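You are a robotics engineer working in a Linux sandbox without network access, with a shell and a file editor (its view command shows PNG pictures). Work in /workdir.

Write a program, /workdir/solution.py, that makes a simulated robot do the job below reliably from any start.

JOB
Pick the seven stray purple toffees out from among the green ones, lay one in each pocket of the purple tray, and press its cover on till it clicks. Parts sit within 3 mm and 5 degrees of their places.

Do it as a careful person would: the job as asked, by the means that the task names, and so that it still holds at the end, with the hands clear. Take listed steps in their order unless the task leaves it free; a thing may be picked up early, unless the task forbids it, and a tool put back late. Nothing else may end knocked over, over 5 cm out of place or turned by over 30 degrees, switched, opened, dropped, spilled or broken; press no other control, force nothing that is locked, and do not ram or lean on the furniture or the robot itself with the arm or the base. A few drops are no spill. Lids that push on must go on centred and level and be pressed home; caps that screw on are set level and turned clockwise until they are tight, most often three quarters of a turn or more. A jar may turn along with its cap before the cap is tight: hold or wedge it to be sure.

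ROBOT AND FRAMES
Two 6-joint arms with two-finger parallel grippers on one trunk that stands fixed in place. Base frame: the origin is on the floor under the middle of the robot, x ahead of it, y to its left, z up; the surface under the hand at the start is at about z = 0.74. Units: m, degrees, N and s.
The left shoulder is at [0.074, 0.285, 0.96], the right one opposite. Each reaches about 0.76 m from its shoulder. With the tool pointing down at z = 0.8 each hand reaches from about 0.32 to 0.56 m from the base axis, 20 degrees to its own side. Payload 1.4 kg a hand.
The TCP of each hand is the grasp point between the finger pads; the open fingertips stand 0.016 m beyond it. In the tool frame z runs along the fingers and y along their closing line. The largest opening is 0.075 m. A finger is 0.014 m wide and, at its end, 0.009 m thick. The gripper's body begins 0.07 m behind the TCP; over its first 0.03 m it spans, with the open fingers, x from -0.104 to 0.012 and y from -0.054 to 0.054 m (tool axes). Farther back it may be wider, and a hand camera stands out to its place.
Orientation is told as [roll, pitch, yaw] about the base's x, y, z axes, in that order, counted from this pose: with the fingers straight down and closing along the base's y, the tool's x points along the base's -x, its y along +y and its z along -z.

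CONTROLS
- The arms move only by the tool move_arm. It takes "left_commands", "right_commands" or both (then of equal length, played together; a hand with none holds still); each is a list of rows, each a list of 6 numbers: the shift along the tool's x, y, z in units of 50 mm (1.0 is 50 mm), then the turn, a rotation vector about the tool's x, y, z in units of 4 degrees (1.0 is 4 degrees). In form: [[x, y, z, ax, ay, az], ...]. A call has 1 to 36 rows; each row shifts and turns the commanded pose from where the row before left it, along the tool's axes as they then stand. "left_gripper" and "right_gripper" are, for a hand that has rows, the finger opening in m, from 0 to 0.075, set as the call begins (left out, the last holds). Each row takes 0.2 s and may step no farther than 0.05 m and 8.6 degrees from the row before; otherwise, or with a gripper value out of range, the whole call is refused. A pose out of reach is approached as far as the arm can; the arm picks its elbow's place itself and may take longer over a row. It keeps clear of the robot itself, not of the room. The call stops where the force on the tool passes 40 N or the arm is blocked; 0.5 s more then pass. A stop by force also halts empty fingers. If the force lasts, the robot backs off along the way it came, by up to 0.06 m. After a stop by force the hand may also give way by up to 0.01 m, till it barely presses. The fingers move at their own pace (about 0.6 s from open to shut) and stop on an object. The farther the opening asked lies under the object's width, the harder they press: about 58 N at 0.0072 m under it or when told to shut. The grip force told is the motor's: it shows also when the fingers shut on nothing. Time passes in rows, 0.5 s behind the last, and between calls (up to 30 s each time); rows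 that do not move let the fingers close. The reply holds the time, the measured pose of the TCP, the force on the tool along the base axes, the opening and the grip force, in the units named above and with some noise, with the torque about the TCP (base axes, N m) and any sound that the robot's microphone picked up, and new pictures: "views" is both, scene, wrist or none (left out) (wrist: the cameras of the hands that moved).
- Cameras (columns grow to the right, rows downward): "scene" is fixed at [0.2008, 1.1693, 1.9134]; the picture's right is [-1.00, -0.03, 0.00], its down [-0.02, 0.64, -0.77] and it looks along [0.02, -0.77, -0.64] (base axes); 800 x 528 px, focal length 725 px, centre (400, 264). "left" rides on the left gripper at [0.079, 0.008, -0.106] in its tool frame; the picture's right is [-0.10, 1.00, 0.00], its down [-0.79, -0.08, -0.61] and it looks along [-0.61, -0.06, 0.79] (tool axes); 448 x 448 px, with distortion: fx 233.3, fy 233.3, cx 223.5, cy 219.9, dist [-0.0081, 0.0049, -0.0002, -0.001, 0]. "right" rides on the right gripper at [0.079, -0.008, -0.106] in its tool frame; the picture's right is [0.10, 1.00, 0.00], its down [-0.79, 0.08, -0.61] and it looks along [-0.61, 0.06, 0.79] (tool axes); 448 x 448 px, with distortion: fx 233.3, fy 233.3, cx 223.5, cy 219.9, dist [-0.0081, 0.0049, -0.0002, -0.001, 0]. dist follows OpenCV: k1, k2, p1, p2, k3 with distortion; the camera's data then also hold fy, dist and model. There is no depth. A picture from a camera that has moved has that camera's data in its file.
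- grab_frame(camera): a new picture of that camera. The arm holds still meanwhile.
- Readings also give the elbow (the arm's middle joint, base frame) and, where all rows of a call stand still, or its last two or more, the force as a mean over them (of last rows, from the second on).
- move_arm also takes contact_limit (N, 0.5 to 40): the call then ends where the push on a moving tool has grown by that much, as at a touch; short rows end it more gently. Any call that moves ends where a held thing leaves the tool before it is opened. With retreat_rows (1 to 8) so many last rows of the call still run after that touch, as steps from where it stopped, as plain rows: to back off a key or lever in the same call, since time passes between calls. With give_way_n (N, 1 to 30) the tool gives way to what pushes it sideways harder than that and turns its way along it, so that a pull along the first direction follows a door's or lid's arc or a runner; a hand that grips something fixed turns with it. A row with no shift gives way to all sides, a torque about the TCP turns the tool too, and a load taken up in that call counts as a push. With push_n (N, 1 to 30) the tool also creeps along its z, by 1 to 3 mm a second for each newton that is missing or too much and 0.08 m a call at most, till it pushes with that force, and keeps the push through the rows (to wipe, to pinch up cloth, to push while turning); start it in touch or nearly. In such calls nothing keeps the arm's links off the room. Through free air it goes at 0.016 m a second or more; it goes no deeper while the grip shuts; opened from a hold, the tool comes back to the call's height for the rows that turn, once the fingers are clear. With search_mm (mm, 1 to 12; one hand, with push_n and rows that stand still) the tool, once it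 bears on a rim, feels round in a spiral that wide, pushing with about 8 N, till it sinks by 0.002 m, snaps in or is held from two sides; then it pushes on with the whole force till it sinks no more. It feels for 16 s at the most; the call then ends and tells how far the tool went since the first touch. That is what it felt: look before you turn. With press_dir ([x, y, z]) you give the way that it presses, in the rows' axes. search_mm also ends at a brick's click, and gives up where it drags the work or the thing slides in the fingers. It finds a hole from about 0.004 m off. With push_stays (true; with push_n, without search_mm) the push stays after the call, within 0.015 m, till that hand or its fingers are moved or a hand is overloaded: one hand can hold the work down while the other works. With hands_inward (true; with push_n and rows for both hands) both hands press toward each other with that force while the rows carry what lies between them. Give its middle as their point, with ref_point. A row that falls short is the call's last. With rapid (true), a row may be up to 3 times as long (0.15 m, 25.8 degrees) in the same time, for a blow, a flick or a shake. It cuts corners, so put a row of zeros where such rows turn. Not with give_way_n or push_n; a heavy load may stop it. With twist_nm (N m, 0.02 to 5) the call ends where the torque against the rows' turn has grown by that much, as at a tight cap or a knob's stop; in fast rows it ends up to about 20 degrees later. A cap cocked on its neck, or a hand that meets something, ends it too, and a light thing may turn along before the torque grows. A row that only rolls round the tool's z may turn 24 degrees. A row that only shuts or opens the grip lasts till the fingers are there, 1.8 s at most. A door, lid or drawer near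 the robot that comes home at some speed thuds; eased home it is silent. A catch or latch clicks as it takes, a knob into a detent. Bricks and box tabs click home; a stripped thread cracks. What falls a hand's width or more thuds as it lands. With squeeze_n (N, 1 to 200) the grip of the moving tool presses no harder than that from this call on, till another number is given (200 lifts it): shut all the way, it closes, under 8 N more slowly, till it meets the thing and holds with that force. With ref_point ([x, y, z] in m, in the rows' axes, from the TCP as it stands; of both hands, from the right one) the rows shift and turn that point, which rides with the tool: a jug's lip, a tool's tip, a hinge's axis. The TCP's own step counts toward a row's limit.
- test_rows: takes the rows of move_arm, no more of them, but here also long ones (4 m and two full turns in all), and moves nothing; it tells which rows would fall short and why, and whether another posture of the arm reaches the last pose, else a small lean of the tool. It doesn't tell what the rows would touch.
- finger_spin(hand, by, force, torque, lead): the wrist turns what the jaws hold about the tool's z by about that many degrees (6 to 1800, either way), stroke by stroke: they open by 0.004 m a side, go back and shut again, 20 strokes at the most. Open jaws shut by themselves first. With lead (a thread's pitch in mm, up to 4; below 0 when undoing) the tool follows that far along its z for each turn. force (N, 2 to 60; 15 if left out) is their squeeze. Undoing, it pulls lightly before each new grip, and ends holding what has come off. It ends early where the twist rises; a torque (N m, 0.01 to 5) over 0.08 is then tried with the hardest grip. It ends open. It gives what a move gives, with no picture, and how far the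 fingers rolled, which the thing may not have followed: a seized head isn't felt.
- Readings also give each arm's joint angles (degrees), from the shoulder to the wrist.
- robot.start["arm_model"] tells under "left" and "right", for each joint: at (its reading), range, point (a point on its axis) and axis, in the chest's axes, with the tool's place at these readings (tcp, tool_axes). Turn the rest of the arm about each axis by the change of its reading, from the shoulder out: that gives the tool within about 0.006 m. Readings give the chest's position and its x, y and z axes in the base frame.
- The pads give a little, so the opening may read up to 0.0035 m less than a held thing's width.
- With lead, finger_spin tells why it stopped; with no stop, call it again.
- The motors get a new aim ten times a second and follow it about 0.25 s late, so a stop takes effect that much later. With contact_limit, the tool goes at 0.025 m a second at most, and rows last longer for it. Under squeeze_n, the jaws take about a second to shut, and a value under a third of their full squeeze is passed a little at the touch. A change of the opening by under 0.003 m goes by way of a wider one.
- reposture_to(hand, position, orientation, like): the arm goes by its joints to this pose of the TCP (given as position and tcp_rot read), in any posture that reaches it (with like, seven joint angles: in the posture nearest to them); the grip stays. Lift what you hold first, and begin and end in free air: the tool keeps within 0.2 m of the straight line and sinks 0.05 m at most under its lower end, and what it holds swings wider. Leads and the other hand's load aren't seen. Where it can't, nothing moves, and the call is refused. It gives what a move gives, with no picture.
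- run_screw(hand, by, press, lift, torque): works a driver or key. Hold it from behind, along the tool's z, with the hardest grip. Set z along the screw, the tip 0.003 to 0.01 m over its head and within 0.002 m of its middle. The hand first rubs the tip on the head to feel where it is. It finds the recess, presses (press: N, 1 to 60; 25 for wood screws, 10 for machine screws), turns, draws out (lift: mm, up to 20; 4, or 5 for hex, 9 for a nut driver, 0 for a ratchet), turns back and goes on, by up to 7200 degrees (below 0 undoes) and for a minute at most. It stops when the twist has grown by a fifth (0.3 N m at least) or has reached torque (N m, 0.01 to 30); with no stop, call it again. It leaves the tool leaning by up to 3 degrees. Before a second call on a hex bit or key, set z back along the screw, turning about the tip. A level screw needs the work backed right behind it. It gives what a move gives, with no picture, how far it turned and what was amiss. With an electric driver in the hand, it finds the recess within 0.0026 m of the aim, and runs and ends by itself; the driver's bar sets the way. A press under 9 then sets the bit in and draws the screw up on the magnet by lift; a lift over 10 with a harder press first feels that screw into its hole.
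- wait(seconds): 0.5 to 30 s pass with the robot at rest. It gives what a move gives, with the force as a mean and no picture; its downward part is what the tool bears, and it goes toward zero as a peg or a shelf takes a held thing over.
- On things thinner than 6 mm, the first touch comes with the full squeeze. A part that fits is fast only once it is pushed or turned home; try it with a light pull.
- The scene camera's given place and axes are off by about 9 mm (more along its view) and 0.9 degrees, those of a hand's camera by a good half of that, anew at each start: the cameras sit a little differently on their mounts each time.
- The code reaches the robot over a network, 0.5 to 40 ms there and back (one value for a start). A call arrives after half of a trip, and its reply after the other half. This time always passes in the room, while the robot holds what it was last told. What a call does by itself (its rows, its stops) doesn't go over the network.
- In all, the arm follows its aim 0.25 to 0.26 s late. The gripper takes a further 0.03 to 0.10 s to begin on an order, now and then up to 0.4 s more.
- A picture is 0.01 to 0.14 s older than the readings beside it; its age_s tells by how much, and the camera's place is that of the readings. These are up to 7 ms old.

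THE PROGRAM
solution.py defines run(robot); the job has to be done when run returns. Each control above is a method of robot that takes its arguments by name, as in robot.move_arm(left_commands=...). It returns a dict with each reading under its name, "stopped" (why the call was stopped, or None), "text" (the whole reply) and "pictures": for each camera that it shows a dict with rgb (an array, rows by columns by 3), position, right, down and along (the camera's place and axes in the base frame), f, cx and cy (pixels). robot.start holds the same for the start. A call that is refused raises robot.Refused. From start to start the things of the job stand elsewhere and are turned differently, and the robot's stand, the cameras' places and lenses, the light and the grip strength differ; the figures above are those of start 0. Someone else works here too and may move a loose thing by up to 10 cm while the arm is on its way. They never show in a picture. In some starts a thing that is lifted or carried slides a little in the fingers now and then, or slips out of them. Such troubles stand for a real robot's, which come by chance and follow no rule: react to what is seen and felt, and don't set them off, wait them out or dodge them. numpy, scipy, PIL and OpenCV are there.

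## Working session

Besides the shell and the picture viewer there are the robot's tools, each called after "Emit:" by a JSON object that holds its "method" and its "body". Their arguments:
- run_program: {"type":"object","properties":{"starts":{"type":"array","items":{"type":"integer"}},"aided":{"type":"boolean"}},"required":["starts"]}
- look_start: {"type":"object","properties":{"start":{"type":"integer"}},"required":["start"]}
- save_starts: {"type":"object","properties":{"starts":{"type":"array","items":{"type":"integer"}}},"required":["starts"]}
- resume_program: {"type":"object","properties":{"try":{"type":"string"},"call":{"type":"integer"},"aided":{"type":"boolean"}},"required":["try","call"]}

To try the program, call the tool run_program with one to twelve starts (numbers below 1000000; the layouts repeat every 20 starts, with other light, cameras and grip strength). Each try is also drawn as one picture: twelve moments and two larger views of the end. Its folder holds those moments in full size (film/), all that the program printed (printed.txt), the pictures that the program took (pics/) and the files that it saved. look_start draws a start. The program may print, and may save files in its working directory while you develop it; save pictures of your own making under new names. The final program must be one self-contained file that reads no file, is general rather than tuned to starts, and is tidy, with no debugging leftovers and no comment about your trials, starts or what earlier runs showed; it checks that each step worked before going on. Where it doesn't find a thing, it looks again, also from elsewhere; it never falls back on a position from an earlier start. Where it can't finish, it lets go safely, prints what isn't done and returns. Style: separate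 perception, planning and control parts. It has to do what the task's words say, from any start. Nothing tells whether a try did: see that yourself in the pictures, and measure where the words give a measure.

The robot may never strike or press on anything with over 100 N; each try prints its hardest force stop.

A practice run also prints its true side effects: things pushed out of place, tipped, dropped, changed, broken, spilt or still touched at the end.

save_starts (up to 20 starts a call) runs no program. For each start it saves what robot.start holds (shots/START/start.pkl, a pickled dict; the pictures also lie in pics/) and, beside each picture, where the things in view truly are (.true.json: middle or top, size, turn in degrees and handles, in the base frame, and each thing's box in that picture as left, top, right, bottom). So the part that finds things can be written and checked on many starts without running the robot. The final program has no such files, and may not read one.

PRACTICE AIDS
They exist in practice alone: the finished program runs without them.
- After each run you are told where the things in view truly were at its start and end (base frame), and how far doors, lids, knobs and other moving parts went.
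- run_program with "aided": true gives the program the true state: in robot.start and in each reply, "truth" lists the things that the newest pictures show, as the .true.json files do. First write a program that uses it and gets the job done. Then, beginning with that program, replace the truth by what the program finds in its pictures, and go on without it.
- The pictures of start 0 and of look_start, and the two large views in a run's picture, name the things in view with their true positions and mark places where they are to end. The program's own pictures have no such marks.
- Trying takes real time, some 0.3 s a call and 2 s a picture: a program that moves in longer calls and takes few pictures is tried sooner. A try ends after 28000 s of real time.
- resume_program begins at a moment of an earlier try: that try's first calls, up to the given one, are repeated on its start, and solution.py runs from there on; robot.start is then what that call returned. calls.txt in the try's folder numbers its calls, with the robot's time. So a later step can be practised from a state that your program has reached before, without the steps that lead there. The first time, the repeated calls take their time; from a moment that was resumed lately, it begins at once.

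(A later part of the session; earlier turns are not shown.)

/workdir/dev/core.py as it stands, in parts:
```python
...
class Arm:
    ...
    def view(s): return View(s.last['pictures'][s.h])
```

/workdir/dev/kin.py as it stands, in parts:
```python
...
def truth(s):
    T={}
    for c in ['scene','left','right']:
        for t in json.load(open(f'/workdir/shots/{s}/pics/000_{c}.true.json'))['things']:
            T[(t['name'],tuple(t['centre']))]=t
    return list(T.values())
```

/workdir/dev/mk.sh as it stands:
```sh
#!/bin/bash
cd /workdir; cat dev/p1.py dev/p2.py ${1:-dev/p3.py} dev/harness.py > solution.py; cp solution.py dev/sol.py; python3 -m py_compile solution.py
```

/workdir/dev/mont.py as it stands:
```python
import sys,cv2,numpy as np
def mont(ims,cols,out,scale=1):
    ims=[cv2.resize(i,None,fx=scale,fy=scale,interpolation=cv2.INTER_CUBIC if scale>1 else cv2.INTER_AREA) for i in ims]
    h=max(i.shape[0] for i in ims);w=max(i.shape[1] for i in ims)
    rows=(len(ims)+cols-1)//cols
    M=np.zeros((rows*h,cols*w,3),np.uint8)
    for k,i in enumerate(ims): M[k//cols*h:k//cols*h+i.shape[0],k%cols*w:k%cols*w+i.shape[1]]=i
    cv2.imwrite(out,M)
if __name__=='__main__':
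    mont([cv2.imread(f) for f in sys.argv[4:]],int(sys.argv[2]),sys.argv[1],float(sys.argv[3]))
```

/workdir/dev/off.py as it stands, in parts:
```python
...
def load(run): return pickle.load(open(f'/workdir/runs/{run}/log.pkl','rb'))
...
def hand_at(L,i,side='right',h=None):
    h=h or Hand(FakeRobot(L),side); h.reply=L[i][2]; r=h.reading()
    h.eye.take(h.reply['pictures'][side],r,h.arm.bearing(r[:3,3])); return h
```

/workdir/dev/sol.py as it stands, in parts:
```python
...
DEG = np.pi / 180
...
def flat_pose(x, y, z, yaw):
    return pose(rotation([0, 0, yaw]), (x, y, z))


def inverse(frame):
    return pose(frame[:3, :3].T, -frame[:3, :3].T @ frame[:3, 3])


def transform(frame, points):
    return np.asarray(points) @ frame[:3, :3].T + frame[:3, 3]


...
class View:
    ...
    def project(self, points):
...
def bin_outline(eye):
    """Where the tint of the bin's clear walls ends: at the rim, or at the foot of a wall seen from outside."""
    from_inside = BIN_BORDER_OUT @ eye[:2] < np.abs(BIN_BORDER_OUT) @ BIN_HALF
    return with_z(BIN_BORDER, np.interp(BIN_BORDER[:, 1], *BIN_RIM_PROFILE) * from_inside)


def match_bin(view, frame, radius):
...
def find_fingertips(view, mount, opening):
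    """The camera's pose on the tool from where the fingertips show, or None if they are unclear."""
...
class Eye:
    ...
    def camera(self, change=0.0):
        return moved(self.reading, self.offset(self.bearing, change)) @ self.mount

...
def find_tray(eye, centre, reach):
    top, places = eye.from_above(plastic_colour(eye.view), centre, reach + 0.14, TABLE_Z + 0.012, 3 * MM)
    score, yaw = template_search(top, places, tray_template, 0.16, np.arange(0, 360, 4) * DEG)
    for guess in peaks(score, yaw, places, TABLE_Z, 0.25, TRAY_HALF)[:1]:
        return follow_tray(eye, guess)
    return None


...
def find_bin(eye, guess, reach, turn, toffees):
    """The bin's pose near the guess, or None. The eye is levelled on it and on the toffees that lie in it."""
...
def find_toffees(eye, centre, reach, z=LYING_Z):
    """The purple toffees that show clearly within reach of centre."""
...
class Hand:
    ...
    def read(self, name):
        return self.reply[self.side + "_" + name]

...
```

```bash
cd /workdir; cat dev/p3.py; cat dev/harness.py; cat dev/off.py; cat dev/an20.py; cat dev/ed.py
```

```text
def within(x, y, z, turn):
    """A test for steer: the tool is no farther off than this along and about its own axes."""
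    return lambda off: (np.abs(off[:3, 3]) < (x, y, z)).all() and np.linalg.norm(rotvec(off[:3, :3])) < turn


def check(condition, what):
    if not condition:
        raise Setback(what)


def need(found, what):
    check(found is not None, what)
    return found


class Job:
    """The steps of the job, each checked before the next."""

    LEFT_ENTRY = tool_pose((0.32, 0.15, 0.95), -30 * DEG, 10 * DEG)
    PARKED = {"left": tool_pose((0.28, 0.40, 0.98), 0), "right": tool_pose((0.32, -0.38, 0.95), 0)}
    TRAY_LOOKOUTS = [(0.28, -0.33), (0.31, -0.52), (0.3, -0.15), (0.45, -0.35), (0.33, 0.0), (0.45, -0.55)]
    TOFFEE_LOOKOUTS = [(0.31, -0.02), (0.36, 0.1), (0.36, -0.22), (0.25, 0.1), (0.45, 0.02), (0.25, -0.15),
                       (0.48, -0.22), (0.42, -0.4), (0.3, -0.45), (0.4, -0.56)]
    COVER_LOOKOUTS = [(0.52, -0.3), (0.5, -0.5), (0.4, -0.3), (0.5, -0.12), (0.3, -0.35), (0.35, -0.55), (0.35, 0.0)]

    def __init__(self, robot):
        self.left, self.right = Hand(robot, "left"), Hand(robot, "right")
        self.active = self.left
        self.tray = None
        self.states = ["unclear"] * len(POCKETS)
        self.loose = []         # purple toffees that are not in a pocket
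        self.clearings = []     # the surroundings of the places that the right hand took toffees from
        self.bin_middle = None

    # The hands

    def work_with(self, hand):
        """Get the other hand out of the way and this one ready."""
        if hand is not self.active:
            if self.active is self.left and self.left.pose()[2, 3] < 0.93:
                self.left.swing(self.LEFT_ENTRY, look=False)
            self.active.swing(self.PARKED[self.active.side], look=False)
            self.active = hand
            if hand is self.left:
                hand.swing(self.LEFT_ENTRY, look=False)
        if not hand.eye.calibrated:
            self.calibrate(hand)
        return hand

    def calibrate(self, hand):
        """Find the fingertips against the bare table until two pictures agree."""
        inwards = 1 if hand is self.right else -1
        mounts = []
        for y, yaw, lean in ((0.2, 0, 20), (0.25, 10, 25), (0.15, 20, 20), (0.3, -15, 15), (0.1, 25, 25), (0.2, 35, 30),
                             (0.35, 0, 10), (0.3, -30, 20)):
            hand.swing(tool_pose((0.44, -inwards * y, 0.94), inwards * yaw * DEG, lean * DEG), opening=FULL_OPENING)
            mount = find_fingertips(hand.eye.view, hand.eye.mount, hand.read("width"))
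            dbg('mount', None if mount is None else mount[:3, 3] / MM)
            if mount is None:
                continue
            for earlier in mounts:
                if np.linalg.norm(gap(earlier, mount)[:3]) < 1.2 * MM:
                    hand.eye.mount, hand.eye.calibrated = moved(earlier, gap(earlier, mount) / 2), True
                    return
            mounts.append(mount)
        raise Setback(f"the {hand.side} fingertips don't show clearly")

    def check_hold(self, hand):
        """Make sure that the load is still there, and note how it sits in the fingers now."""
        check(hand.holds(), "the load slipped out")
        if camera_x(hand, hand.pose()) > PLATE_X - 5 * MM:
            thing = need(hand.load.follow(hand.pose() @ inverse(hand.load.tool)), "the load has shifted")
            hand.load.tool = inverse(thing) @ hand.pose()

    def release(self, hand):
        hand.grip(hand.read("width") + 6.5 * MM, look=False)
        hand.load = None
        hand.rise(LIFT, look=False)

    def set_down(self, hand, tool):
        """Lower the load from above this pose of the tool until it lies, and let go."""
        hand.go(shifted(tool, z=20 * MM), look=False)
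        hand.nudge(gap(hand.pose(), shifted(tool, z=-3 * MM)), step=0.008, look=False)
        self.release(hand)

    def recover(self, setback):
        """Put back what is held, and get the hand up out of the way."""
        print("Trying again:", setback)
        hand = self.active
        if hand.holds() and hand.load is not None:
            hand.rise(max(hand.load.taken_at[2, 3] + LIFT - hand.pose()[2, 3], 0), look=False)
            hand.swing(shifted(hand.load.taken_at, z=LIFT), look=False)
            self.set_down(hand, hand.load.taken_at)
        elif hand.holds():
            self.release(hand)
        hand.load = None
        if hand.pose()[2, 3] < 0.82:
            hand.rise(0.835 - hand.pose()[2, 3], look=False)

    # Looking

    def look_at(self, hand, target, distance, **options):
        """Take a picture of the target; False if there is no pose for it."""
        tool = viewpoint(self.work_with(hand), np.asarray(target), distance, **options)
        if tool is not None:
            hand.swing(tool, opening=None if hand.load else 4 * MM)
        return tool is not None

    def locate_tray(self):
        last_seen = [] if self.tray is None else [self.tray[:2, 3]]
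        for x, y in last_seen + self.TRAY_LOOKOUTS:
            if self.look_at(self.right, (x, y, TABLE_Z), 0.3, leans=(-15, -5, 5, 15, 25)):
                tray = find_tray(self.right.eye, (x, y), 0.2)
                if tray is not None:
                    self.tray = tray
                    return
        raise Setback("the tray is not to be seen")

    def inspect_tray(self):
        """Look into every pocket, from elsewhere too if one is unclear."""
        if self.tray is None:
            self.locate_tray()
        self.states = ["unclear"] * len(POCKETS)
        for distance, leans in ((0.235, (-20, -15, -10, -5, 0, 10)), (0.27, (-10, 0, 10, 20)), (0.25, (10, 20, 0))):
            check(self.look_at(self.right, shifted(self.tray, x=0.01)[:3, 3], distance, leans=leans, rise=0.46),
                 "the tray is out of reach")
            tray = follow_tray(self.right.eye, self.tray)
            if tray is None:
                self.locate_tray()
                continue
            self.tray = tray
            self.states = [pocket_state(self.right.eye, pocket) if state == "unclear" else state
                           for pocket, state in zip(pocket_poses(tray), self.states)]
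            dbg(self.states)
            if "unclear" not in self.states:
                return
        self.note_toffees(find_toffees(self.right.eye, self.tray[:3, 3], 0.15, TABLE_Z + DECK_H + 4 * MM))

    def pockets(self, state):
        """The numbers of the pockets in that state, those nearest the plate first since they are hardest to see."""
        poses = pocket_poses(self.tray)
        return sorted((i for i, now in enumerate(self.states) if now == state), key=lambda i: poses[i][0, 3])

    def note_toffees(self, found):
        for toffee in found:
            if all(apart(toffee, pocket_poses(self.tray)[i]) > 12 * MM for i in self.pockets("filled")):
                self.loose = [other for other in self.loose if apart(other, toffee) > 25 * MM] + [toffee]

    def survey(self):
        """Look round until as many loose toffees are known as there are pockets to fill."""
        for x, y in self.TOFFEE_LOOKOUTS:
            if self.look_at(self.right, (x, y, LYING_Z), 0.28, rise=0.33):
                self.note_toffees(find_toffees(self.right.eye, np.array([x, y]), 0.22))
            if len(self.loose) >= len(POCKETS) - self.states.count("filled"):
                break
        check(self.loose, "no more purple toffees are to be seen")
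        if self.bin_middle is None:
            self.bin_middle = np.mean([toffee[:2, 3] for toffee in self.loose], axis=0)

    def examine(self, hand, toffee):
        """A close look at a toffee and the room round it."""
        check(self.look_at(hand, toffee[:3, 3], 0.2, rise=0.36), "a toffee is out of reach")
        found = find_toffees(hand.eye, toffee[:3, 3], 35 * MM, toffee[2, 3])
        check(found, "a toffee is gone")
        return Surroundings(hand.eye, flattened(min(found, key=lambda other: apart(other, toffee))))

    # Toffees

    def pick(self, hand, toffee, grip):
        """Take the toffee and lift it."""
        def above(height):
            def aim():
                nonlocal toffee
                toffee = flattened(need(follow_toffee(hand.eye, toffee), "a toffee is gone"))
                return shifted(toffee @ grip.tool, z=height)
            return aim

        hand.swing(shifted(toffee @ grip.tool, z=LIFT), opening=grip.opening)
        hand.go(above(22 * MM)())
        slack = (grip.opening - 2 * TOFFEE_HALF[0]) / 4
        check(hand.steer(above(17 * MM), within(3 * MM, min(slack, 1.5 * MM), 4 * MM, 2.5 * DEG)), "the hand won't settle")
        hand.nudge(gap(hand.pose(), toffee @ grip.tool), step=0.008)
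        if not hand.steer(above(0), within(4 * MM, 2 * slack, 1.5 * MM, 4 * DEG), tries=2):
            check(gap(toffee @ grip.tool, hand.pose())[2] < 4 * MM, "the fingers met something")
        hand.grip(0, rest=6, squeeze_n=20)
        check(hand.holds() and abs(hand.read("width") - 2 * TOFFEE_HALF[0]) < 3.5 * MM, "the grip missed")
        toffee = need(follow_toffee(hand.eye, toffee), "the grip missed")
        first_print = wrapper_print(hand.eye, toffee)
        hand.load = Load(inverse(toffee) @ hand.pose(), hand.pose(),
                         lambda guess: follow_held_toffee(hand.eye, guess, first_print))
        dbg('grip', hand.load.tool[:3, 3] / MM, 'planned', grip.tool[:3, 3] / MM)
        hand.rise(LIFT + 4 * MM)
        self.check_hold(hand)

    def aim_at_tray(self, place, height, close=True):
        """The right hand's pose that has its load this high above a place on the tray, by the newest picture."""
        self.check_hold(self.right)
        self.tray = need(follow_tray(self.right.eye, self.tray, close), "the tray has moved")
        return shifted(self.tray @ place @ self.right.load.tool, z=height)

    def misfit(self, place, points):
        """How far these points of the right hand's load are from where they belong on the tray."""
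        return transform(inverse(self.tray @ place) @ self.right.pose() @ inverse(self.right.load.tool), points) - points

    def deliver(self, step):
        """Do a step that takes the load to the tray; while the load is still held, look for the tray and try again."""
        for _ in range(2):
            try:
                return step()
            except Setback as setback:
                check(self.right.holds(), str(setback))
                print("Trying again:", setback)
                self.right.rise(max(0.835 - self.right.pose()[2, 3], 0), look=False)
                self.locate_tray()
        return step()

    def put_in_pocket(self, number):
        hand = self.right
        pocket = need(way_to_put(hand, pocket_poses(self.tray)[number], hand.load.tool, 38 * MM), "the pocket is out of reach")
        place, corners, depth = inverse(self.tray) @ pocket, underside(TOFFEE_HALF), DECK_H - POCKET_FLOOR_H

        def lined_up(_):
            off = self.misfit(place, corners)
            return np.abs(off[:, :2]).max() < 1.1 * MM and np.abs(off[:, 2] - depth - 3 * MM).max() < 3 * MM

        stage = shifted(pocket @ hand.load.tool, z=depth + 55 * MM)
        hand.swing(shifted(stage, x=max(PLATE_X + 25 * MM - camera_x(hand, stage), 0)))
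        hand.go(self.aim_at_tray(place, depth + 16 * MM, close=False))
        hand.nudge(gap(hand.pose(), self.aim_at_tray(place, depth + 3 * MM)), step=0.008)
        for _ in range(3):
            hand.steer(lambda: self.aim_at_tray(place, depth + 3 * MM), lined_up)
            hand.nudge(gap(hand.pose(), shifted(self.tray @ place @ hand.load.tool, z=1.3 * MM)), step=0.004)
            for again in (True, False):
                error = gap(hand.pose(), self.aim_at_tray(place, 1.3 * MM))
                dbg('sunk', self.misfit(place, corners).ravel() / MM)
                if self.misfit(place, corners)[:, 2].max() < depth - 2.8 * MM:
                    return self.release(hand)
                if again:
                    hand.nudge(error * (0.5, 0.5, 0.7, 0, 0, 0), step=0.004)
            hand.rise(7 * MM)
        raise Setback("a toffee won't go into its pocket")

    def fill_pocket(self, toffee):
        """Take the toffee to an empty pocket with the right hand; False if it can't."""
        hand, numbers = self.right, self.pockets("empty") + self.pockets("unclear")
        places = [pocket_poses(self.tray)[number] for number in numbers]
        if not can_grip(hand, toffee):
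            return False
        seen = self.examine(hand, toffee)
        plan = plan_move(hand, seen.toffee, places, seen, self.bin_middle)
        if plan is None:
            return False
        self.pick(hand, seen.toffee, plan[0])
        if np.linalg.norm(seen.toffee[:2, 3] - self.bin_middle) < 0.17 and apart(seen.toffee, self.tray) > 0.15:
            self.clearings = [other for other in self.clearings if apart(other.toffee, seen.toffee) > 0.03] + [seen]
        self.deliver(lambda: self.put_in_pocket(numbers[plan[1]]))
        self.inspect_tray()
        return True

    def bring_nearer(self, toffee):
        """Have the left hand lay the toffee where the right hand took one; False if it can't."""
        hand = self.left
        free = [clearing for clearing in self.clearings
                if all(apart(clearing.toffee, other) > 0.04 for other in self.loose + [toffee])]
        free.sort(key=lambda clearing: np.linalg.norm(clearing.toffee[:2, 3] - self.bin_middle))
        if not free or not can_grip(hand, toffee):
            return False
        seen = self.examine(hand, toffee)
        plan = plan_move(hand, seen.toffee, [clearing.toffee for clearing in free], seen, self.bin_middle)
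        if plan is None:
            return False
        grip, clearing = plan[0], free[plan[1]]
        self.pick(hand, seen.toffee, grip)
        z = (hand.load.taken_at @ inverse(hand.load.tool))[2, 3]
        place = shifted(clearing.toffee, z=z - clearing.toffee[2, 3])
        way = need(way_to_put(hand, place, grip.tool, 38 * MM), "the clear place is out of reach")
        hand.swing(shifted(way @ grip.tool, z=LIFT + 4 * MM))
        self.check_hold(hand)
        found = clearing.recognise(hand.eye, z)
        if found is None:
            self.clearings.remove(clearing)
            raise Setback("the clear place looks different")
        self.set_down(hand, found @ inverse(place) @ way @ hand.load.tool)
        self.loose.append(clearing.toffee)
        return True

    def slide_free(self, hand, toffee):
        """Draw the toffee to where it can be gripped, with the fingertips on its back; False if the hand can't."""
        if not presses_on(hand, toffee):
            return False
        seen = self.examine(hand, toffee)
        plan = plan_slide(hand, seen.toffee, seen, self.bin_middle)
        if plan is None:
            return False
        press, shift = plan
        hand.swing(shifted(press, z=LIFT), opening=SLIDING_OPENING)
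        found = flattened(need(follow_toffee(hand.eye, seen.toffee), "a toffee is gone"))
        press = found @ inverse(seen.toffee) @ press
        hand.go(shifted(press, z=12 * MM), look=False)
        hand.nudge(gap(hand.pose(), shifted(press, z=-6 * MM)), step=0.005, look=False)
        hand.nudge(np.r_[np.multiply(shift, 1 + 3 * MM / np.linalg.norm(shift)), 0, 0, 0, 0], step=0.004, look=False)
        hand.rise(LIFT, look=False)
        self.loose.append(shifted(toffee, *shift))
        return True

    def fill_tray(self):
        setbacks, stale = 0, True
        for _ in range(60):
            try:
                if stale:
                    self.loose = []
                    self.inspect_tray()
                if self.states.count("filled") == len(POCKETS):
                    return True
                if stale or not self.loose:
                    self.survey()
                stale = False
                self.loose.sort(key=lambda toffee: self.right.arm.distance(toffee[:3, 3]))
                toffee = self.loose.pop(0)
                dbg('NEXT', toffee[:3, 3] / MM, yaw_of(toffee) / DEG)
                check(self.fill_pocket(toffee) or self.bring_nearer(toffee) or self.slide_free(self.right, toffee)
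                     or self.slide_free(self.left, toffee), "there is no way to grip a toffee")
            except Setback as setback:
                self.recover(setback)
                setbacks, stale = setbacks + 1, True
                if setbacks > 8:
                    break
        return False

    # The cover

    def locate_cover(self):
        for x, y in self.COVER_LOOKOUTS:
            if self.look_at(self.right, (x, y, TABLE_Z + HANDLE_H), 0.24, rise=0.33):
                cover = find_cover(self.right.eye, (x, y), 0.2)
                if cover is not None:
                    return cover
        raise Setback("the cover is not to be seen")

    def take_cover(self, cover):
        """Grip the handle and lift."""
        hand = self.right
        grip = need(plan_cover_grip(hand, cover, self.tray), "the cover is out of reach")

        def above(height):
            def aim():
                nonlocal cover
                cover = need(follow_cover(hand.eye, cover), "the cover has moved")
                return shifted(cover @ grip.tool, z=height)
            return aim

        hand.swing(shifted(cover @ grip.tool, z=40 * MM), opening=grip.opening)
        check(hand.steer(above(28 * MM), within(3 * MM, 2.5 * MM, 5 * MM, 2.5 * DEG)), "the hand won't settle")
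        hand.nudge(gap(hand.pose(), cover @ grip.tool), step=0.01)
        hand.steer(above(0), within(2 * MM, 2 * MM, 2 * MM, 1.5 * DEG), tries=4)
        hand.grip(0, rest=6, squeeze_n=45)
        check(hand.holds(), "the grip missed the handle")
        cover = need(follow_cover(hand.eye, cover), "the grip missed the handle")
        hand.load = Load(inverse(cover) @ hand.pose(), hand.pose(), lambda guess: follow_held_cover(hand.eye, guess))
        hand.rise(45 * MM)
        self.check_hold(hand)

    def press_cover_on(self):
        hand = self.right
        home = need(way_to_put(hand, shifted(self.tray, z=COVER_HOME_H), hand.load.tool, 30 * MM), "the tray is out of reach")
        place, rim = inverse(self.tray) @ home, underside(COVER_HALF * (1, 1, 0))

        def lined_up(_):
            off = self.misfit(place, rim)
            return np.abs(off[:, :2]).max() < 1.2 * MM and np.abs(off[:, 2] - 14 * MM).max() < 3.5 * MM

        hand.swing(shifted(home @ hand.load.tool, z=55 * MM))
        hand.go(self.aim_at_tray(place, 26 * MM, close=False))
        hand.nudge(gap(hand.pose(), self.aim_at_tray(place, 14 * MM)), step=0.008)
        hand.steer(lambda: self.aim_at_tray(place, 14 * MM), lined_up)
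        hand.sounds.clear()
        hand.nudge(gap(hand.pose(), shifted(self.tray @ place @ hand.load.tool, z=2 * MM)), step=0.004)
        for _ in range(8):
            self.aim_at_tray(place, 0)
            dbg('off', self.misfit(place, rim).ravel() / MM)
            clicked = any("snap" in sound or "click" in sound for sound in hand.sounds)
            hand.nudge((0, 0, -4 * MM, 0, 0, 0))
            if clicked:
                break
        hand.rise(-1 * MM, look=False)
        check(clicked, "the cover didn't click")
        self.release(hand)

    def close_tray(self):
        for _ in range(5):
            try:
                self.take_cover(self.locate_cover())
                self.deliver(self.press_cover_on)
                self.look_at(self.right, self.tray[:3, 3], 0.27, leans=(-10, 0, 10))
                return True
            except Setback as setback:
                self.recover(setback)
        return False

    def run(self):
        if not self.fill_tray():
            print("Not done:", len(POCKETS) - self.states.count("filled"), "pockets lack a toffee, and the cover is off.")
        elif not self.close_tray():
            print("Not done: the cover is not pressed on.")
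        else:
            print("Done.")


def run(robot):
    Job(robot).run()


import pickle as _pk, traceback as _tb
class _Spy:
    def __init__(s,r): s._r=r; s.start=r.start; s.Refused=r.Refused; s.log=[('start',{},r.start,'')]
    def __getattr__(s,n):
        f=getattr(s._r,n)
        def g(*a,**k):
            r=f(*a,**k); who='>'.join(x.name for x in _tb.extract_stack()[:-1] if x.filename==g.__code__.co_filename and x.name not in("run","play","straight","follow","fill_tray","close_tray","<lambda>","deliver"))
            s.log.append((n,k,r,who)); h='left' if 'left_commands' in k else 'right'
            if n!='test_rows' and h+'_position' in r:
                _tr.append(f"{len(s.log)-1} {r['time']} {who} {h[0]} {r[h+'_position']} {r[h+'_tcp_rot']} F{r[h+'_force']} w{r[h+'_width']} g{r[h+'_grasp_force']} {r['stopped'] or ''} {[(a,v) for a,v in r.items() if 'reach' in a or 'sound' in a or 'hear' in a] or ''}")
            return r
        return g
_tr=[]
def dbg(*a): _tr.append('   # '+' '.join(str(np.round(x,2)) if isinstance(x,(np.ndarray,float)) else str(x) for x in a))
_run=run
def run(robot):
    spy=_Spy(robot); np.set_printoptions(suppress=True,linewidth=200)
    try: _run(spy)
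    finally:
        _pk.dump(spy.log,open('log.pkl','wb')); open('trace.txt','w').write('\n'.join(_tr)+'\n')
_maps=[]
def dbg_map(s,blue,taken):
    import os
    if os.path.exists('calls.txt') or 'runs' in os.getcwd():
        _maps.append(0); im=np.dstack([np.clip(np.nan_to_num(blue)*200,0,255)]*3).astype('uint8'); im[...,2]=np.maximum(im[...,2],taken*140); cv2.imwrite(f'map{len(_maps):02d}.png',im)
import sys,pickle; sys.path.insert(0,'/workdir/dev')
from sol import *
from mont import mont
np.set_printoptions(suppress=True,linewidth=200,precision=2)
def load(run): return pickle.load(open(f'/workdir/runs/{run}/log.pkl','rb'))
class FakeRobot:
    def __init__(s,L): s.start=L[0][2]
def hand_at(L,i,side='right',h=None):
    h=h or Hand(FakeRobot(L),side); h.reply=L[i][2]; r=h.reading()
    h.eye.take(h.reply['pictures'][side],r,h.arm.bearing(r[:3,3])); return h
from off import *
from kin import truth
import sol,time
for run,s,ids in (('013_start3',3,(6,7,8,9,24,43,58,73,10,25,44,59,74)),('012_start5',5,range(27,32)),('012_start16',16,range(21,26))):
  for fresh in (0,1):
    L=load(run);h=hand_at(L,2);e=h.eye;e.mount=find_fingertips(e.view,e.mount,h.read('width'))
    T=truth(s);b=[t for t in T if 'bin' in t['name']][0];B=flat_pose(*b['centre'][:2],.74,b['yaw']*DEG)
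    TF=[flat_pose(*t['centre'],t['yaw']*DEG) for t in T if t['name']=='purple toffee']
    hand_at(L,4,h=h);find_tray(e,(.28,-.33),.2);err0=e.error.copy();lv=e.levelled_at;last=None
    for i in ids:
        hand_at(L,i,h=h);e.error,e.levelled_at=(np.zeros(3),None) if fresh else (err0.copy(),lv);t0=time.time()
        F=find_toffees(e,B[:3,3],.22);sol._tr.clear()
        if last is None: f=find_bin(e,flat_pose(.33,0.03,.74,-90*DEG),.15,45*DEG,F)
        else: f=find_bin(e,last,.035,10*DEG,F)
        tr=' '.join(sol._tr).replace('   #','').replace('level match_bin','')
        if f is None: print(s,i,'NONE',tr);continue
        last=f if last is None else last;F=find_toffees(e,B[:3,3],.22)
        d=[]
        for t in F:
            l=(inverse(f)@t)[:3,3];d.append(min([l-(inverse(B)@u)[:3,3] for u in TF],key=np.linalg.norm)/MM)
        print(s,i,fresh,tr,'| rel',np.mean(d,0).round(1) if d else '',np.abs(d).max().round(1) if d else '','%.1fs'%(time.time()-t0))
class Ed:
    def __init__(s,f): s.f='/workdir/dev/'+f; s.s=open(s.f).read()
    def rep(s,a,b,all=False):
        assert a in s.s,a
        s.s=s.s.replace(a,b) if all else s.s.replace(a,b,1)
    def between(s,a,b,new):
        i=s.s.index(a);j=s.s.index(b,i) if b else len(s.s)
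        s.s=s.s[:i]+new+s.s[j:]
    def before(s,a,new): s.rep(a,new+a)
    def save(s): open(s.f,'w').write(s.s)
```

```bash
cd /workdir; cat dev/show.py; python3 dev/show.py 013_start3 6,9,10,74 2 1.6; python3 - <<'E'
import sys; sys.path.insert(0,'dev')
from kin import truth
for s in (0,3):
    for t in truth(s):
        if 'green' not in t['name']: print(s,{k:v for k,v in t.items() if k!='box'})
E
```

```text
import sys,pickle,cv2,numpy as np
from mont import mont
run=sys.argv[1];ids=[int(a) for a in sys.argv[2].split(',')];cols=int(sys.argv[3]);sc=float(sys.argv[4])
box=[int(a) for a in sys.argv[5].split(',')] if len(sys.argv)>5 else [0,0,448,448]
L=pickle.load(open(f'/workdir/runs/{run}/log.pkl','rb'));ims=[]
for i in ids:
    for c,p in L[i][2].get('pictures',{}).items():
        im=((p['rgb'][box[1]:box[3],box[0]:box[2],::-1]/255.)**.7*255).astype('uint8');im=cv2.resize(im,None,fx=sc,fy=sc,interpolation=cv2.INTER_CUBIC if sc>1 else cv2.INTER_AREA)
        cv2.putText(im,str(i),(3,16),0,.6,(0,255,255),2);ims.append(im)
mont(ims,cols,'/workdir/tmp/a.png')
0 {'name': 'tasting tray', 'centre': [0.266, -0.291, 0.747], 'size': [0.202, 0.17, 0.014], 'yaw': -78.0, 'tilt': 0, 'foot_top_z': [0.74, 0.754]}
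0 {'name': 'purple toffee', 'centre': [0.201, 0.111, 0.752], 'size': [0.031, 0.06, 0.016], 'yaw': -176.0, 'tilt': 0, 'foot_top_z': [0.744, 0.76]}
0 {'name': 'purple toffee', 'centre': [0.226, -0.034, 0.752], 'size': [0.031, 0.06, 0.016], 'yaw': 180.0, 'tilt': 0, 'foot_top_z': [0.744, 0.76]}
0 {'name': 'purple toffee', 'centre': [0.285, 0.169, 0.752], 'size': [0.031, 0.06, 0.016], 'yaw': 1.0, 'tilt': 0, 'foot_top_z': [0.744, 0.76]}
0 {'name': 'purple toffee', 'centre': [0.29, 0.069, 0.752], 'size': [0.031, 0.06, 0.016], 'yaw': 146.0, 'tilt': 0, 'foot_top_z': [0.744, 0.76]}
0 {'name': 'purple toffee', 'centre': [0.323, -0.065, 0.752], 'size': [0.031, 0.06, 0.016], 'yaw': -71.0, 'tilt': 0, 'foot_top_z': [0.744, 0.76]}
0 {'name': 'purple toffee', 'centre': [0.36, 0.139, 0.752], 'size': [0.031, 0.06, 0.016], 'yaw': 21.0, 'tilt': 0, 'foot_top_z': [0.744, 0.76]}
0 {'name': 'purple toffee', 'centre': [0.398, 0.032, 0.752], 'size': [0.031, 0.06, 0.016], 'yaw': -165.0, 'tilt': 0, 'foot_top_z': [0.744, 0.76]}
0 {'name': 'tray cover', 'centre': [0.484, -0.272, 0.765], 'size': [0.196, 0.164, 0.05], 'yaw': -82.0, 'tilt': 0, 'foot_top_z': [0.74, 0.79]}
0 {'name': 'low sweet bin', 'centre': [0.303, 0.051, 0.765], 'size': [0.32, 0.27, 0.05], 'yaw': -78.0, 'tilt': 0, 'foot_top_z': [0.74, 0.79]}
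3 {'name': 'tasting tray', 'centre': [0.241, -0.348, 0.747], 'size': [0.202, 0.17, 0.014], 'yaw': -88.0, 'tilt': 0, 'foot_top_z': [0.74, 0.754]}
3 {'name': 'purple toffee', 'centre': [0.252, 0.051, 0.752], 'size': [0.031, 0.06, 0.016], 'yaw': 175.0, 'tilt': 0, 'foot_top_z': [0.744, 0.76]}
3 {'name': 'purple toffee', 'centre': [0.255, -0.096, 0.752], 'size': [0.031, 0.06, 0.016], 'yaw': 171.0, 'tilt': 0, 'foot_top_z': [0.744, 0.76]}
3 {'name': 'purple toffee', 'centre': [0.344, 0.096, 0.752], 'size': [0.031, 0.06, 0.016], 'yaw': -8.0, 'tilt': 0, 'foot_top_z': [0.744, 0.76]}
3 {'name': 'purple toffee', 'centre': [0.334, -0.004, 0.752], 'size': [0.031, 0.06, 0.016], 'yaw': 137.0, 'tilt': 0, 'foot_top_z': [0.744, 0.76]}
3 {'name': 'purple toffee', 'centre': [0.346, -0.141, 0.752], 'size': [0.031, 0.06, 0.016], 'yaw': -80.0, 'tilt': 0, 'foot_top_z': [0.744, 0.76]}
3 {'name': 'purple toffee', 'centre': [0.413, 0.055, 0.752], 'size': [0.031, 0.06, 0.016], 'yaw': 12.0, 'tilt': 0, 'foot_top_z': [0.744, 0.76]}
3 {'name': 'purple toffee', 'centre': [0.435, -0.057, 0.752], 'size': [0.031, 0.06, 0.016], 'yaw': -174.0, 'tilt': 0, 'foot_top_z': [0.744, 0.76]}
3 {'name': 'tray cover', 'centre': [0.511, -0.36, 0.765], 'size': [0.196, 0.164, 0.05], 'yaw': 128.0, 'tilt': 0, 'foot_top_z': [0.74, 0.79]}
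3 {'name': 'low sweet bin', 'centre': [0.344, -0.024, 0.765], 'size': [0.32, 0.27, 0.05], 'yaw': -87.0, 'tilt': 0, 'foot_top_z': [0.74, 0.79]}
```

View /workdir/tmp/a.png

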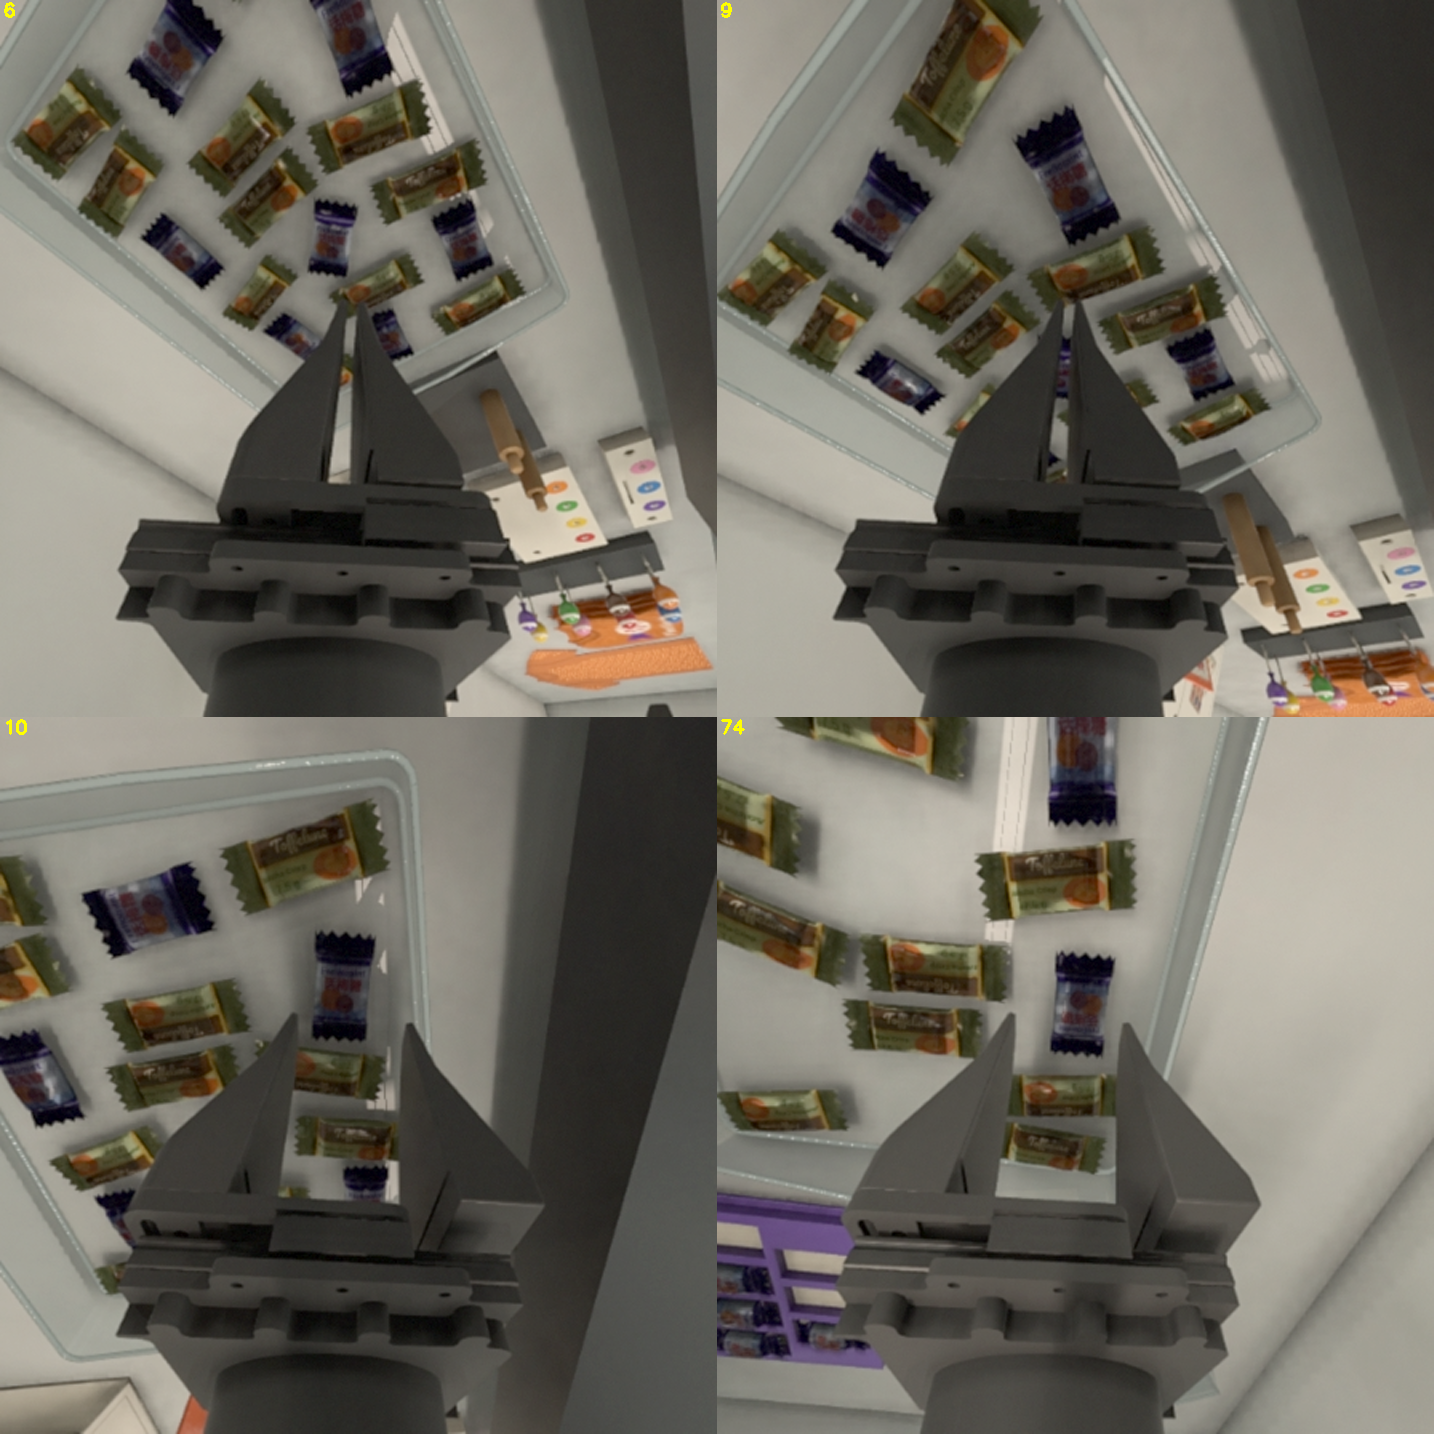

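```bash
cd /workdir; dev/mk.sh; cd dev; python3 an20.py 2>&1 | cut -c1-200; cat > an21.py <<'E'
from off import *
from kin import truth
import sol
L=load('013_start3');h=hand_at(L,2);e=h.eye;e.mount=find_fingertips(e.view,e.mount,h.read('width'))
T=truth(3);b=[t for t in T if 'bin' in t['name']][0];B=flat_pose(*b['centre'][:2],.74,b['yaw']*DEG)
hand_at(L,4,h=h);find_tray(e,(.28,-.33),.2);err0=e.error.copy();lv=e.levelled_at;ims=[]
for i in (6,9):
    hand_at(L,i,h=h);e.error,e.levelled_at=err0.copy(),lv
    F=find_toffees(e,B[:3,3],.22);f=find_bin(e,flat_pose(.33,0.03,.74,-90*DEG),.15,45*DEG,F)
    im=np.clip(128+e.view.tint*1500,0,255).astype('uint8');im=cv2.cvtColor(cv2.resize(im,None,fx=2,fy=2),cv2.COLOR_GRAY2BGR)
    seen=inverse(e.camera())@f;m=match_bin(e.view,seen,4)
    for p in e.view.project(transform(seen,bin_outline(inverse(seen)[:3,3]))): cv2.circle(im,tuple((p*2+.5).astype(int)),2,(0,0,255),-1)
    for p in m.pixels: cv2.circle(im,tuple((p*2+.5).astype(int)),2,(0,255,0),-1)
    ims.append(im)
mont(ims,2,'/workdir/tmp/a.png')
E
python3 an21.py
```

```text
3 6 0  bin score 26.08  bin score 27.78   5 [344.01 -41.68 740.  ] -90.06 64 136 [-2.56 -4.75 -3.64] True | rel [ 0.   0.9 -2.4] 3.0 1.8s
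3 7 0  bin score 20.29  bin score 19.92   3 [339.57 -40.48 740.  ] -89.62 48 136 [-2.7  -4.56 -0.72] True | rel [-0.7  1.7 -3.2] 3.7 0.7s
3 8 0  bin score 33.86  bin score 31.63   7 [354.31 -29.73 740.  ] -90.4 74 136 [-2.15 -4.67 -3.98] True | rel [-3.   0.7 -2.7] 6.3 1.4s
3 9 0  bin score 20.99  bin score 31.14   5 [345.67 -28.08 740.  ] -89.87 63 136 [-2.2  -4.55 -2.09] True | rel [12.8  0.9 -0.5] 13.7 1.3s
3 24 0  bin score 16.83  bin score 19.29   5 [348.25 -30.81 740.  ] -90.05 39 136 [-2.3  -4.76 -2.86] True | rel [-2.4  0.6 -1.8] 4.6 1.2s
3 43 0  bin score 17.02  bin score 19.79   5 [340.89 -45.49 740.  ] -90.04 41 136 [-2.27 -5.22 -3.61] True | rel [-0.1  1.5 -1.1] 3.1 0.9s
3 58 0  bin score 12.48  bin score 14.25   4 [340.92 -37.41 740.  ] -90.65 29 136 [-2.05 -5.26 -3.78] True | rel [-0.5  1.2 -1.1] 2.3 1.1s
3 73 0  bin score 19.39  bin score 22.93   3 [345.   -27.17 740.  ] -90.28 46 136 [-2.24 -5.09 -1.54] True | rel [ 0.5  0.2 -1.1] 1.4 1.1s
3 10 0  bin score 22.3  bin score 21.09   4 [348.52 -45.6  740.  ] -90.24 49 136 [-1.09 -5.27 -6.78] True | rel [ 0.2 -0.1  0.5] 2.2 0.8s
3 25 0  bin score 18.1  bin score 19.69   4 [353.31 -31.58 740.  ] -91.11 39 136 [-2.27 -5.57 -9.59] True | rel [-1.4 -0.  -1.4] 3.3 1.0s
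3 44 0  bin score 15.0  bin score 14.55   5 [343.5  -46.01 740.  ] -89.94 31 136 [-1.47 -5.93 -7.02] True | rel [ 0.6  0.9 -0.1] 2.2 1.1s
3 59 0  bin score 18.63  bin score 17.31   3 [343.08 -38.18 740.  ] -90.22 38 136 [-2.33 -5.24 -7.5 ] True | rel [-0.4  0.8 -0.8] 1.4 0.9s
3 74 0  bin score 10.83  bin score 9.34   2 [352.21 -26.16 740.  ] -90.65 28 136 [-2.21 -4.24  1.08] True | rel [ 0.2 -0.5 -0. ] 0.5 0.8s
3 6 1  bin score 25.41  bin score 26.63   5 [339.27 -24.49 740.  ] -90.0 63 136 [-1.46 -3.63 -0.51] True | rel [17.4  1.6 -1.5] 19.1 2.0s
3 7 1  bin score 18.04  bin score 15.5   3 [341.58 -34.06 740.  ] -90.35 46 136 [-1.62 -4.22  7.63] True | rel [ 3.8 -4.2  3.3] 5.3 0.9s
3 8 1  bin score 36.77  bin score 35.19   6 [351.76 -29.06 740.  ] -90.51 75 136 [-1.8  -3.86 -3.21] True | rel [-3.   0.9 -2. ] 7.1 1.6s
3 9 1  bin score 20.6  bin score 21.76   5 [344.71 -28.22 740.  ] -89.85 63 136 [-1.68 -4.1   0.14] True | rel [12.5  1.   0.7] 13.6 1.2s
3 24 1  bin score 16.81  bin score 17.27   5 [347.83 -30.86 740.  ] -90.04 39 136 [-2.18 -4.51 -2.48] True | rel [-2.5  0.7 -1.5] 4.8 1.1s
3 43 1  bin score 16.25  bin score 14.78   5 [340.72 -45.66 740.  ] -90.08 41 136 [-2.28 -5.04 -3.37] True | rel [-0.1  1.6 -1. ] 3.2 1.3s
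3 58 1  bin score 14.02  bin score 11.91   4 [340.58 -37.06 740.  ] -90.72 29 136 [-1.93 -5.22 -3.74] True | rel [-0.3  1.4 -1.1] 2.6 1.4s
3 73 1  bin score 20.6  bin score 20.16   4 [344.47 -26.82 740.  ] -90.35 46 136 [-2.   -4.86 -1.76] True | rel [ 0.6  0.2 -1. ] 1.6 1.3s
3 10 1  bin score 18.3  bin score 16.01   4 [347.94 -45.64 740.  ] -90.19 48 136 [-0.8  -5.08 -5.94] True | rel [-0.1  0.3  0.4] 1.2 1.2s
3 25 1  bin score 19.5  bin score 19.93   4 [352.71 -31.65 740.  ] -91.08 39 136 [-2.2  -5.35 -9.34] True | rel [-1.5  0.4 -1.5] 3.5 1.0s
3 44 1  bin score 15.21  bin score 15.67   5 [343.2  -45.91 740.  ] -89.99 31 136 [-1.42 -5.8  -6.53] True | rel [0.8 1.  0.2] 2.3 1.3s
3 59 1  bin score 18.47  bin score 12.16   3 [342.35 -37.65 740.  ] -90.2 38 136 [-2.15 -4.94 -7.18] True | rel [ 0.3  1.2 -0.9] 1.9 0.9s
3 74 1  bin score 10.66  bin score 10.86   2 [347.35  -7.18 740.  ] -89.71 22 136 [-2.71  1.   -0.37] True | rel [24.5 -1.9  0.2] 24.5 0.8s
5 27 0  bin score 26.79  bin score 27.22   5 [320.92  65.47 740.  ] -83.51 51 136 [-1.82 -2.65 -3.54] True | rel [ 0.1 -0.9  0.4] 2.0 2.3s
5 28 0  bin score 20.8  bin score 21.36   7 [320.99  64.73 740.  ] -83.07 43 136 [-1.82 -2.07 -3.32] True | rel [-0.4 -0.2 -0.3] 3.6 1.6s
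5 29 0  bin score 16.03  bin score 16.51   7 [322.01  65.49 740.  ] -83.08 37 136 [-1.67 -1.4  -3.1 ] True | rel [-0.9 -0.3 -0.1] 2.3 1.6s
5 30 0  bin score 16.38  bin score 15.77   5 [323.69  66.41 740.  ] -83.74 32 136 [-0.99 -1.79 -4.88] True | rel [1.4 1.1 0.2] 3.1 1.4s
5 31 0  bin score 11.75  bin score 12.48   5 [327.65  60.91 740.  ] -84.17 26 136 [-1.75 -2.38 -5.48] True | rel [-2.  -0.5  0.1] 4.5 1.3s
5 27 1  bin score 25.75  bin score 24.59   5 [320.47  65.23 740.  ] -83.43 51 136 [-1.76 -2.52 -3.39] True | rel [-0.  -0.7  0.3] 2.1 2.4s
5 28 1  bin score 18.48  bin score 20.56   6 [319.8  64.6 740. ] -83.05 44 136 [-1.63 -1.83 -3.3 ] True | rel [-0.5  0.3 -0.5] 3.9 1.6s
5 29 1  bin score 14.47  bin score 20.71   7 [320.98  67.07 740.  ] -83.1 35 136 [-1.46 -1.2  -3.13] True | rel [ 0.7  0.  -0. ] 2.1 1.5s
5 30 1  bin score 13.5  bin score 13.83   5 [326.12  67.79 740.  ] -83.29 36 136 [-1.51 -1.57 -2.62] True | rel [ 2.5 -0.7  0.7] 3.4 1.1s
5 31 1  bin score 12.85  bin score 12.9   4 [326.08  62.28 740.  ] -84.46 28 136 [-1.34 -2.23 -5.41] True | rel [-0.7  0.1  0.5] 3.7 1.1s
16 21 0  bin score 26.09  bin score 26.67   6 [309.44  33.27 740.  ] -88.91 55 136 [ 0.09  1.76 -4.94] True | rel [ 0.2 -0.  -0.2] 1.6 2.4s
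16 22 0  bin score 15.72  bin score 18.42   6 [305.77  33.36 740.  ] -88.66 37 136 [ 0.2   1.44 -4.55] True | rel [ 0.2 -0.2  0.4] 3.0 1.2s
16 23 0  bin score 15.74  bin score 16.44   6 [305.05  34.53 740.  ] -88.67 35 136 [ 0.63  1.24 -5.94] True | rel [2.8 0.3 0.7] 4.5 1.2s
16 24 0  bin score 18.03  bin score 16.28   5 [303.27  31.78 740.  ] -88.66 33 136 [ 0.47  1.24 -5.9 ] True | rel [-0.6  0.1 -0. ] 1.3 1.3s
16 25 0  bin score 17.86  bin score 21.0   6 [303.3   31.22 740.  ] -89.19 41 136 [ 0.24  1.37 -6.46] True | rel [-1.3  1.3 -0.1] 2.9 1.5s
16 21 1  bin score 26.9  bin score 27.56   6 [309.54  33.23 740.  ] -88.91 55 136 [ 0.06  1.75 -4.95] True | rel [ 0.2 -0.1 -0.2] 1.6 2.5s
16 22 1  bin score 15.98  bin score 17.69   6 [306.15  33.07 740.  ] -88.59 37 136 [ 0.1   1.45 -4.39] True | rel [ 0.1 -0.4  0.4] 2.7 1.2s
16 23 1  bin score 18.4  bin score 15.73   6 [305.21  34.26 740.  ] -88.62 36 136 [ 0.56  1.26 -5.83] True | rel [2.6 0.2 0.7] 4.2 1.3s
16 24 1  bin score 22.53  bin score 15.34   5 [303.63  31.77 740.  ] -88.59 33 136 [ 0.37  1.27 -5.67] True | rel [-0.5 -0.2  0. ] 1.2 1.1s
16 25 1  bin score 19.04  bin score 18.37   6 [303.94  31.17 740.  ] -89.07 41 136 [ 0.12  1.39 -6.2 ] True | rel [-1.2  0.9  0.1] 2.5 1.4s
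```

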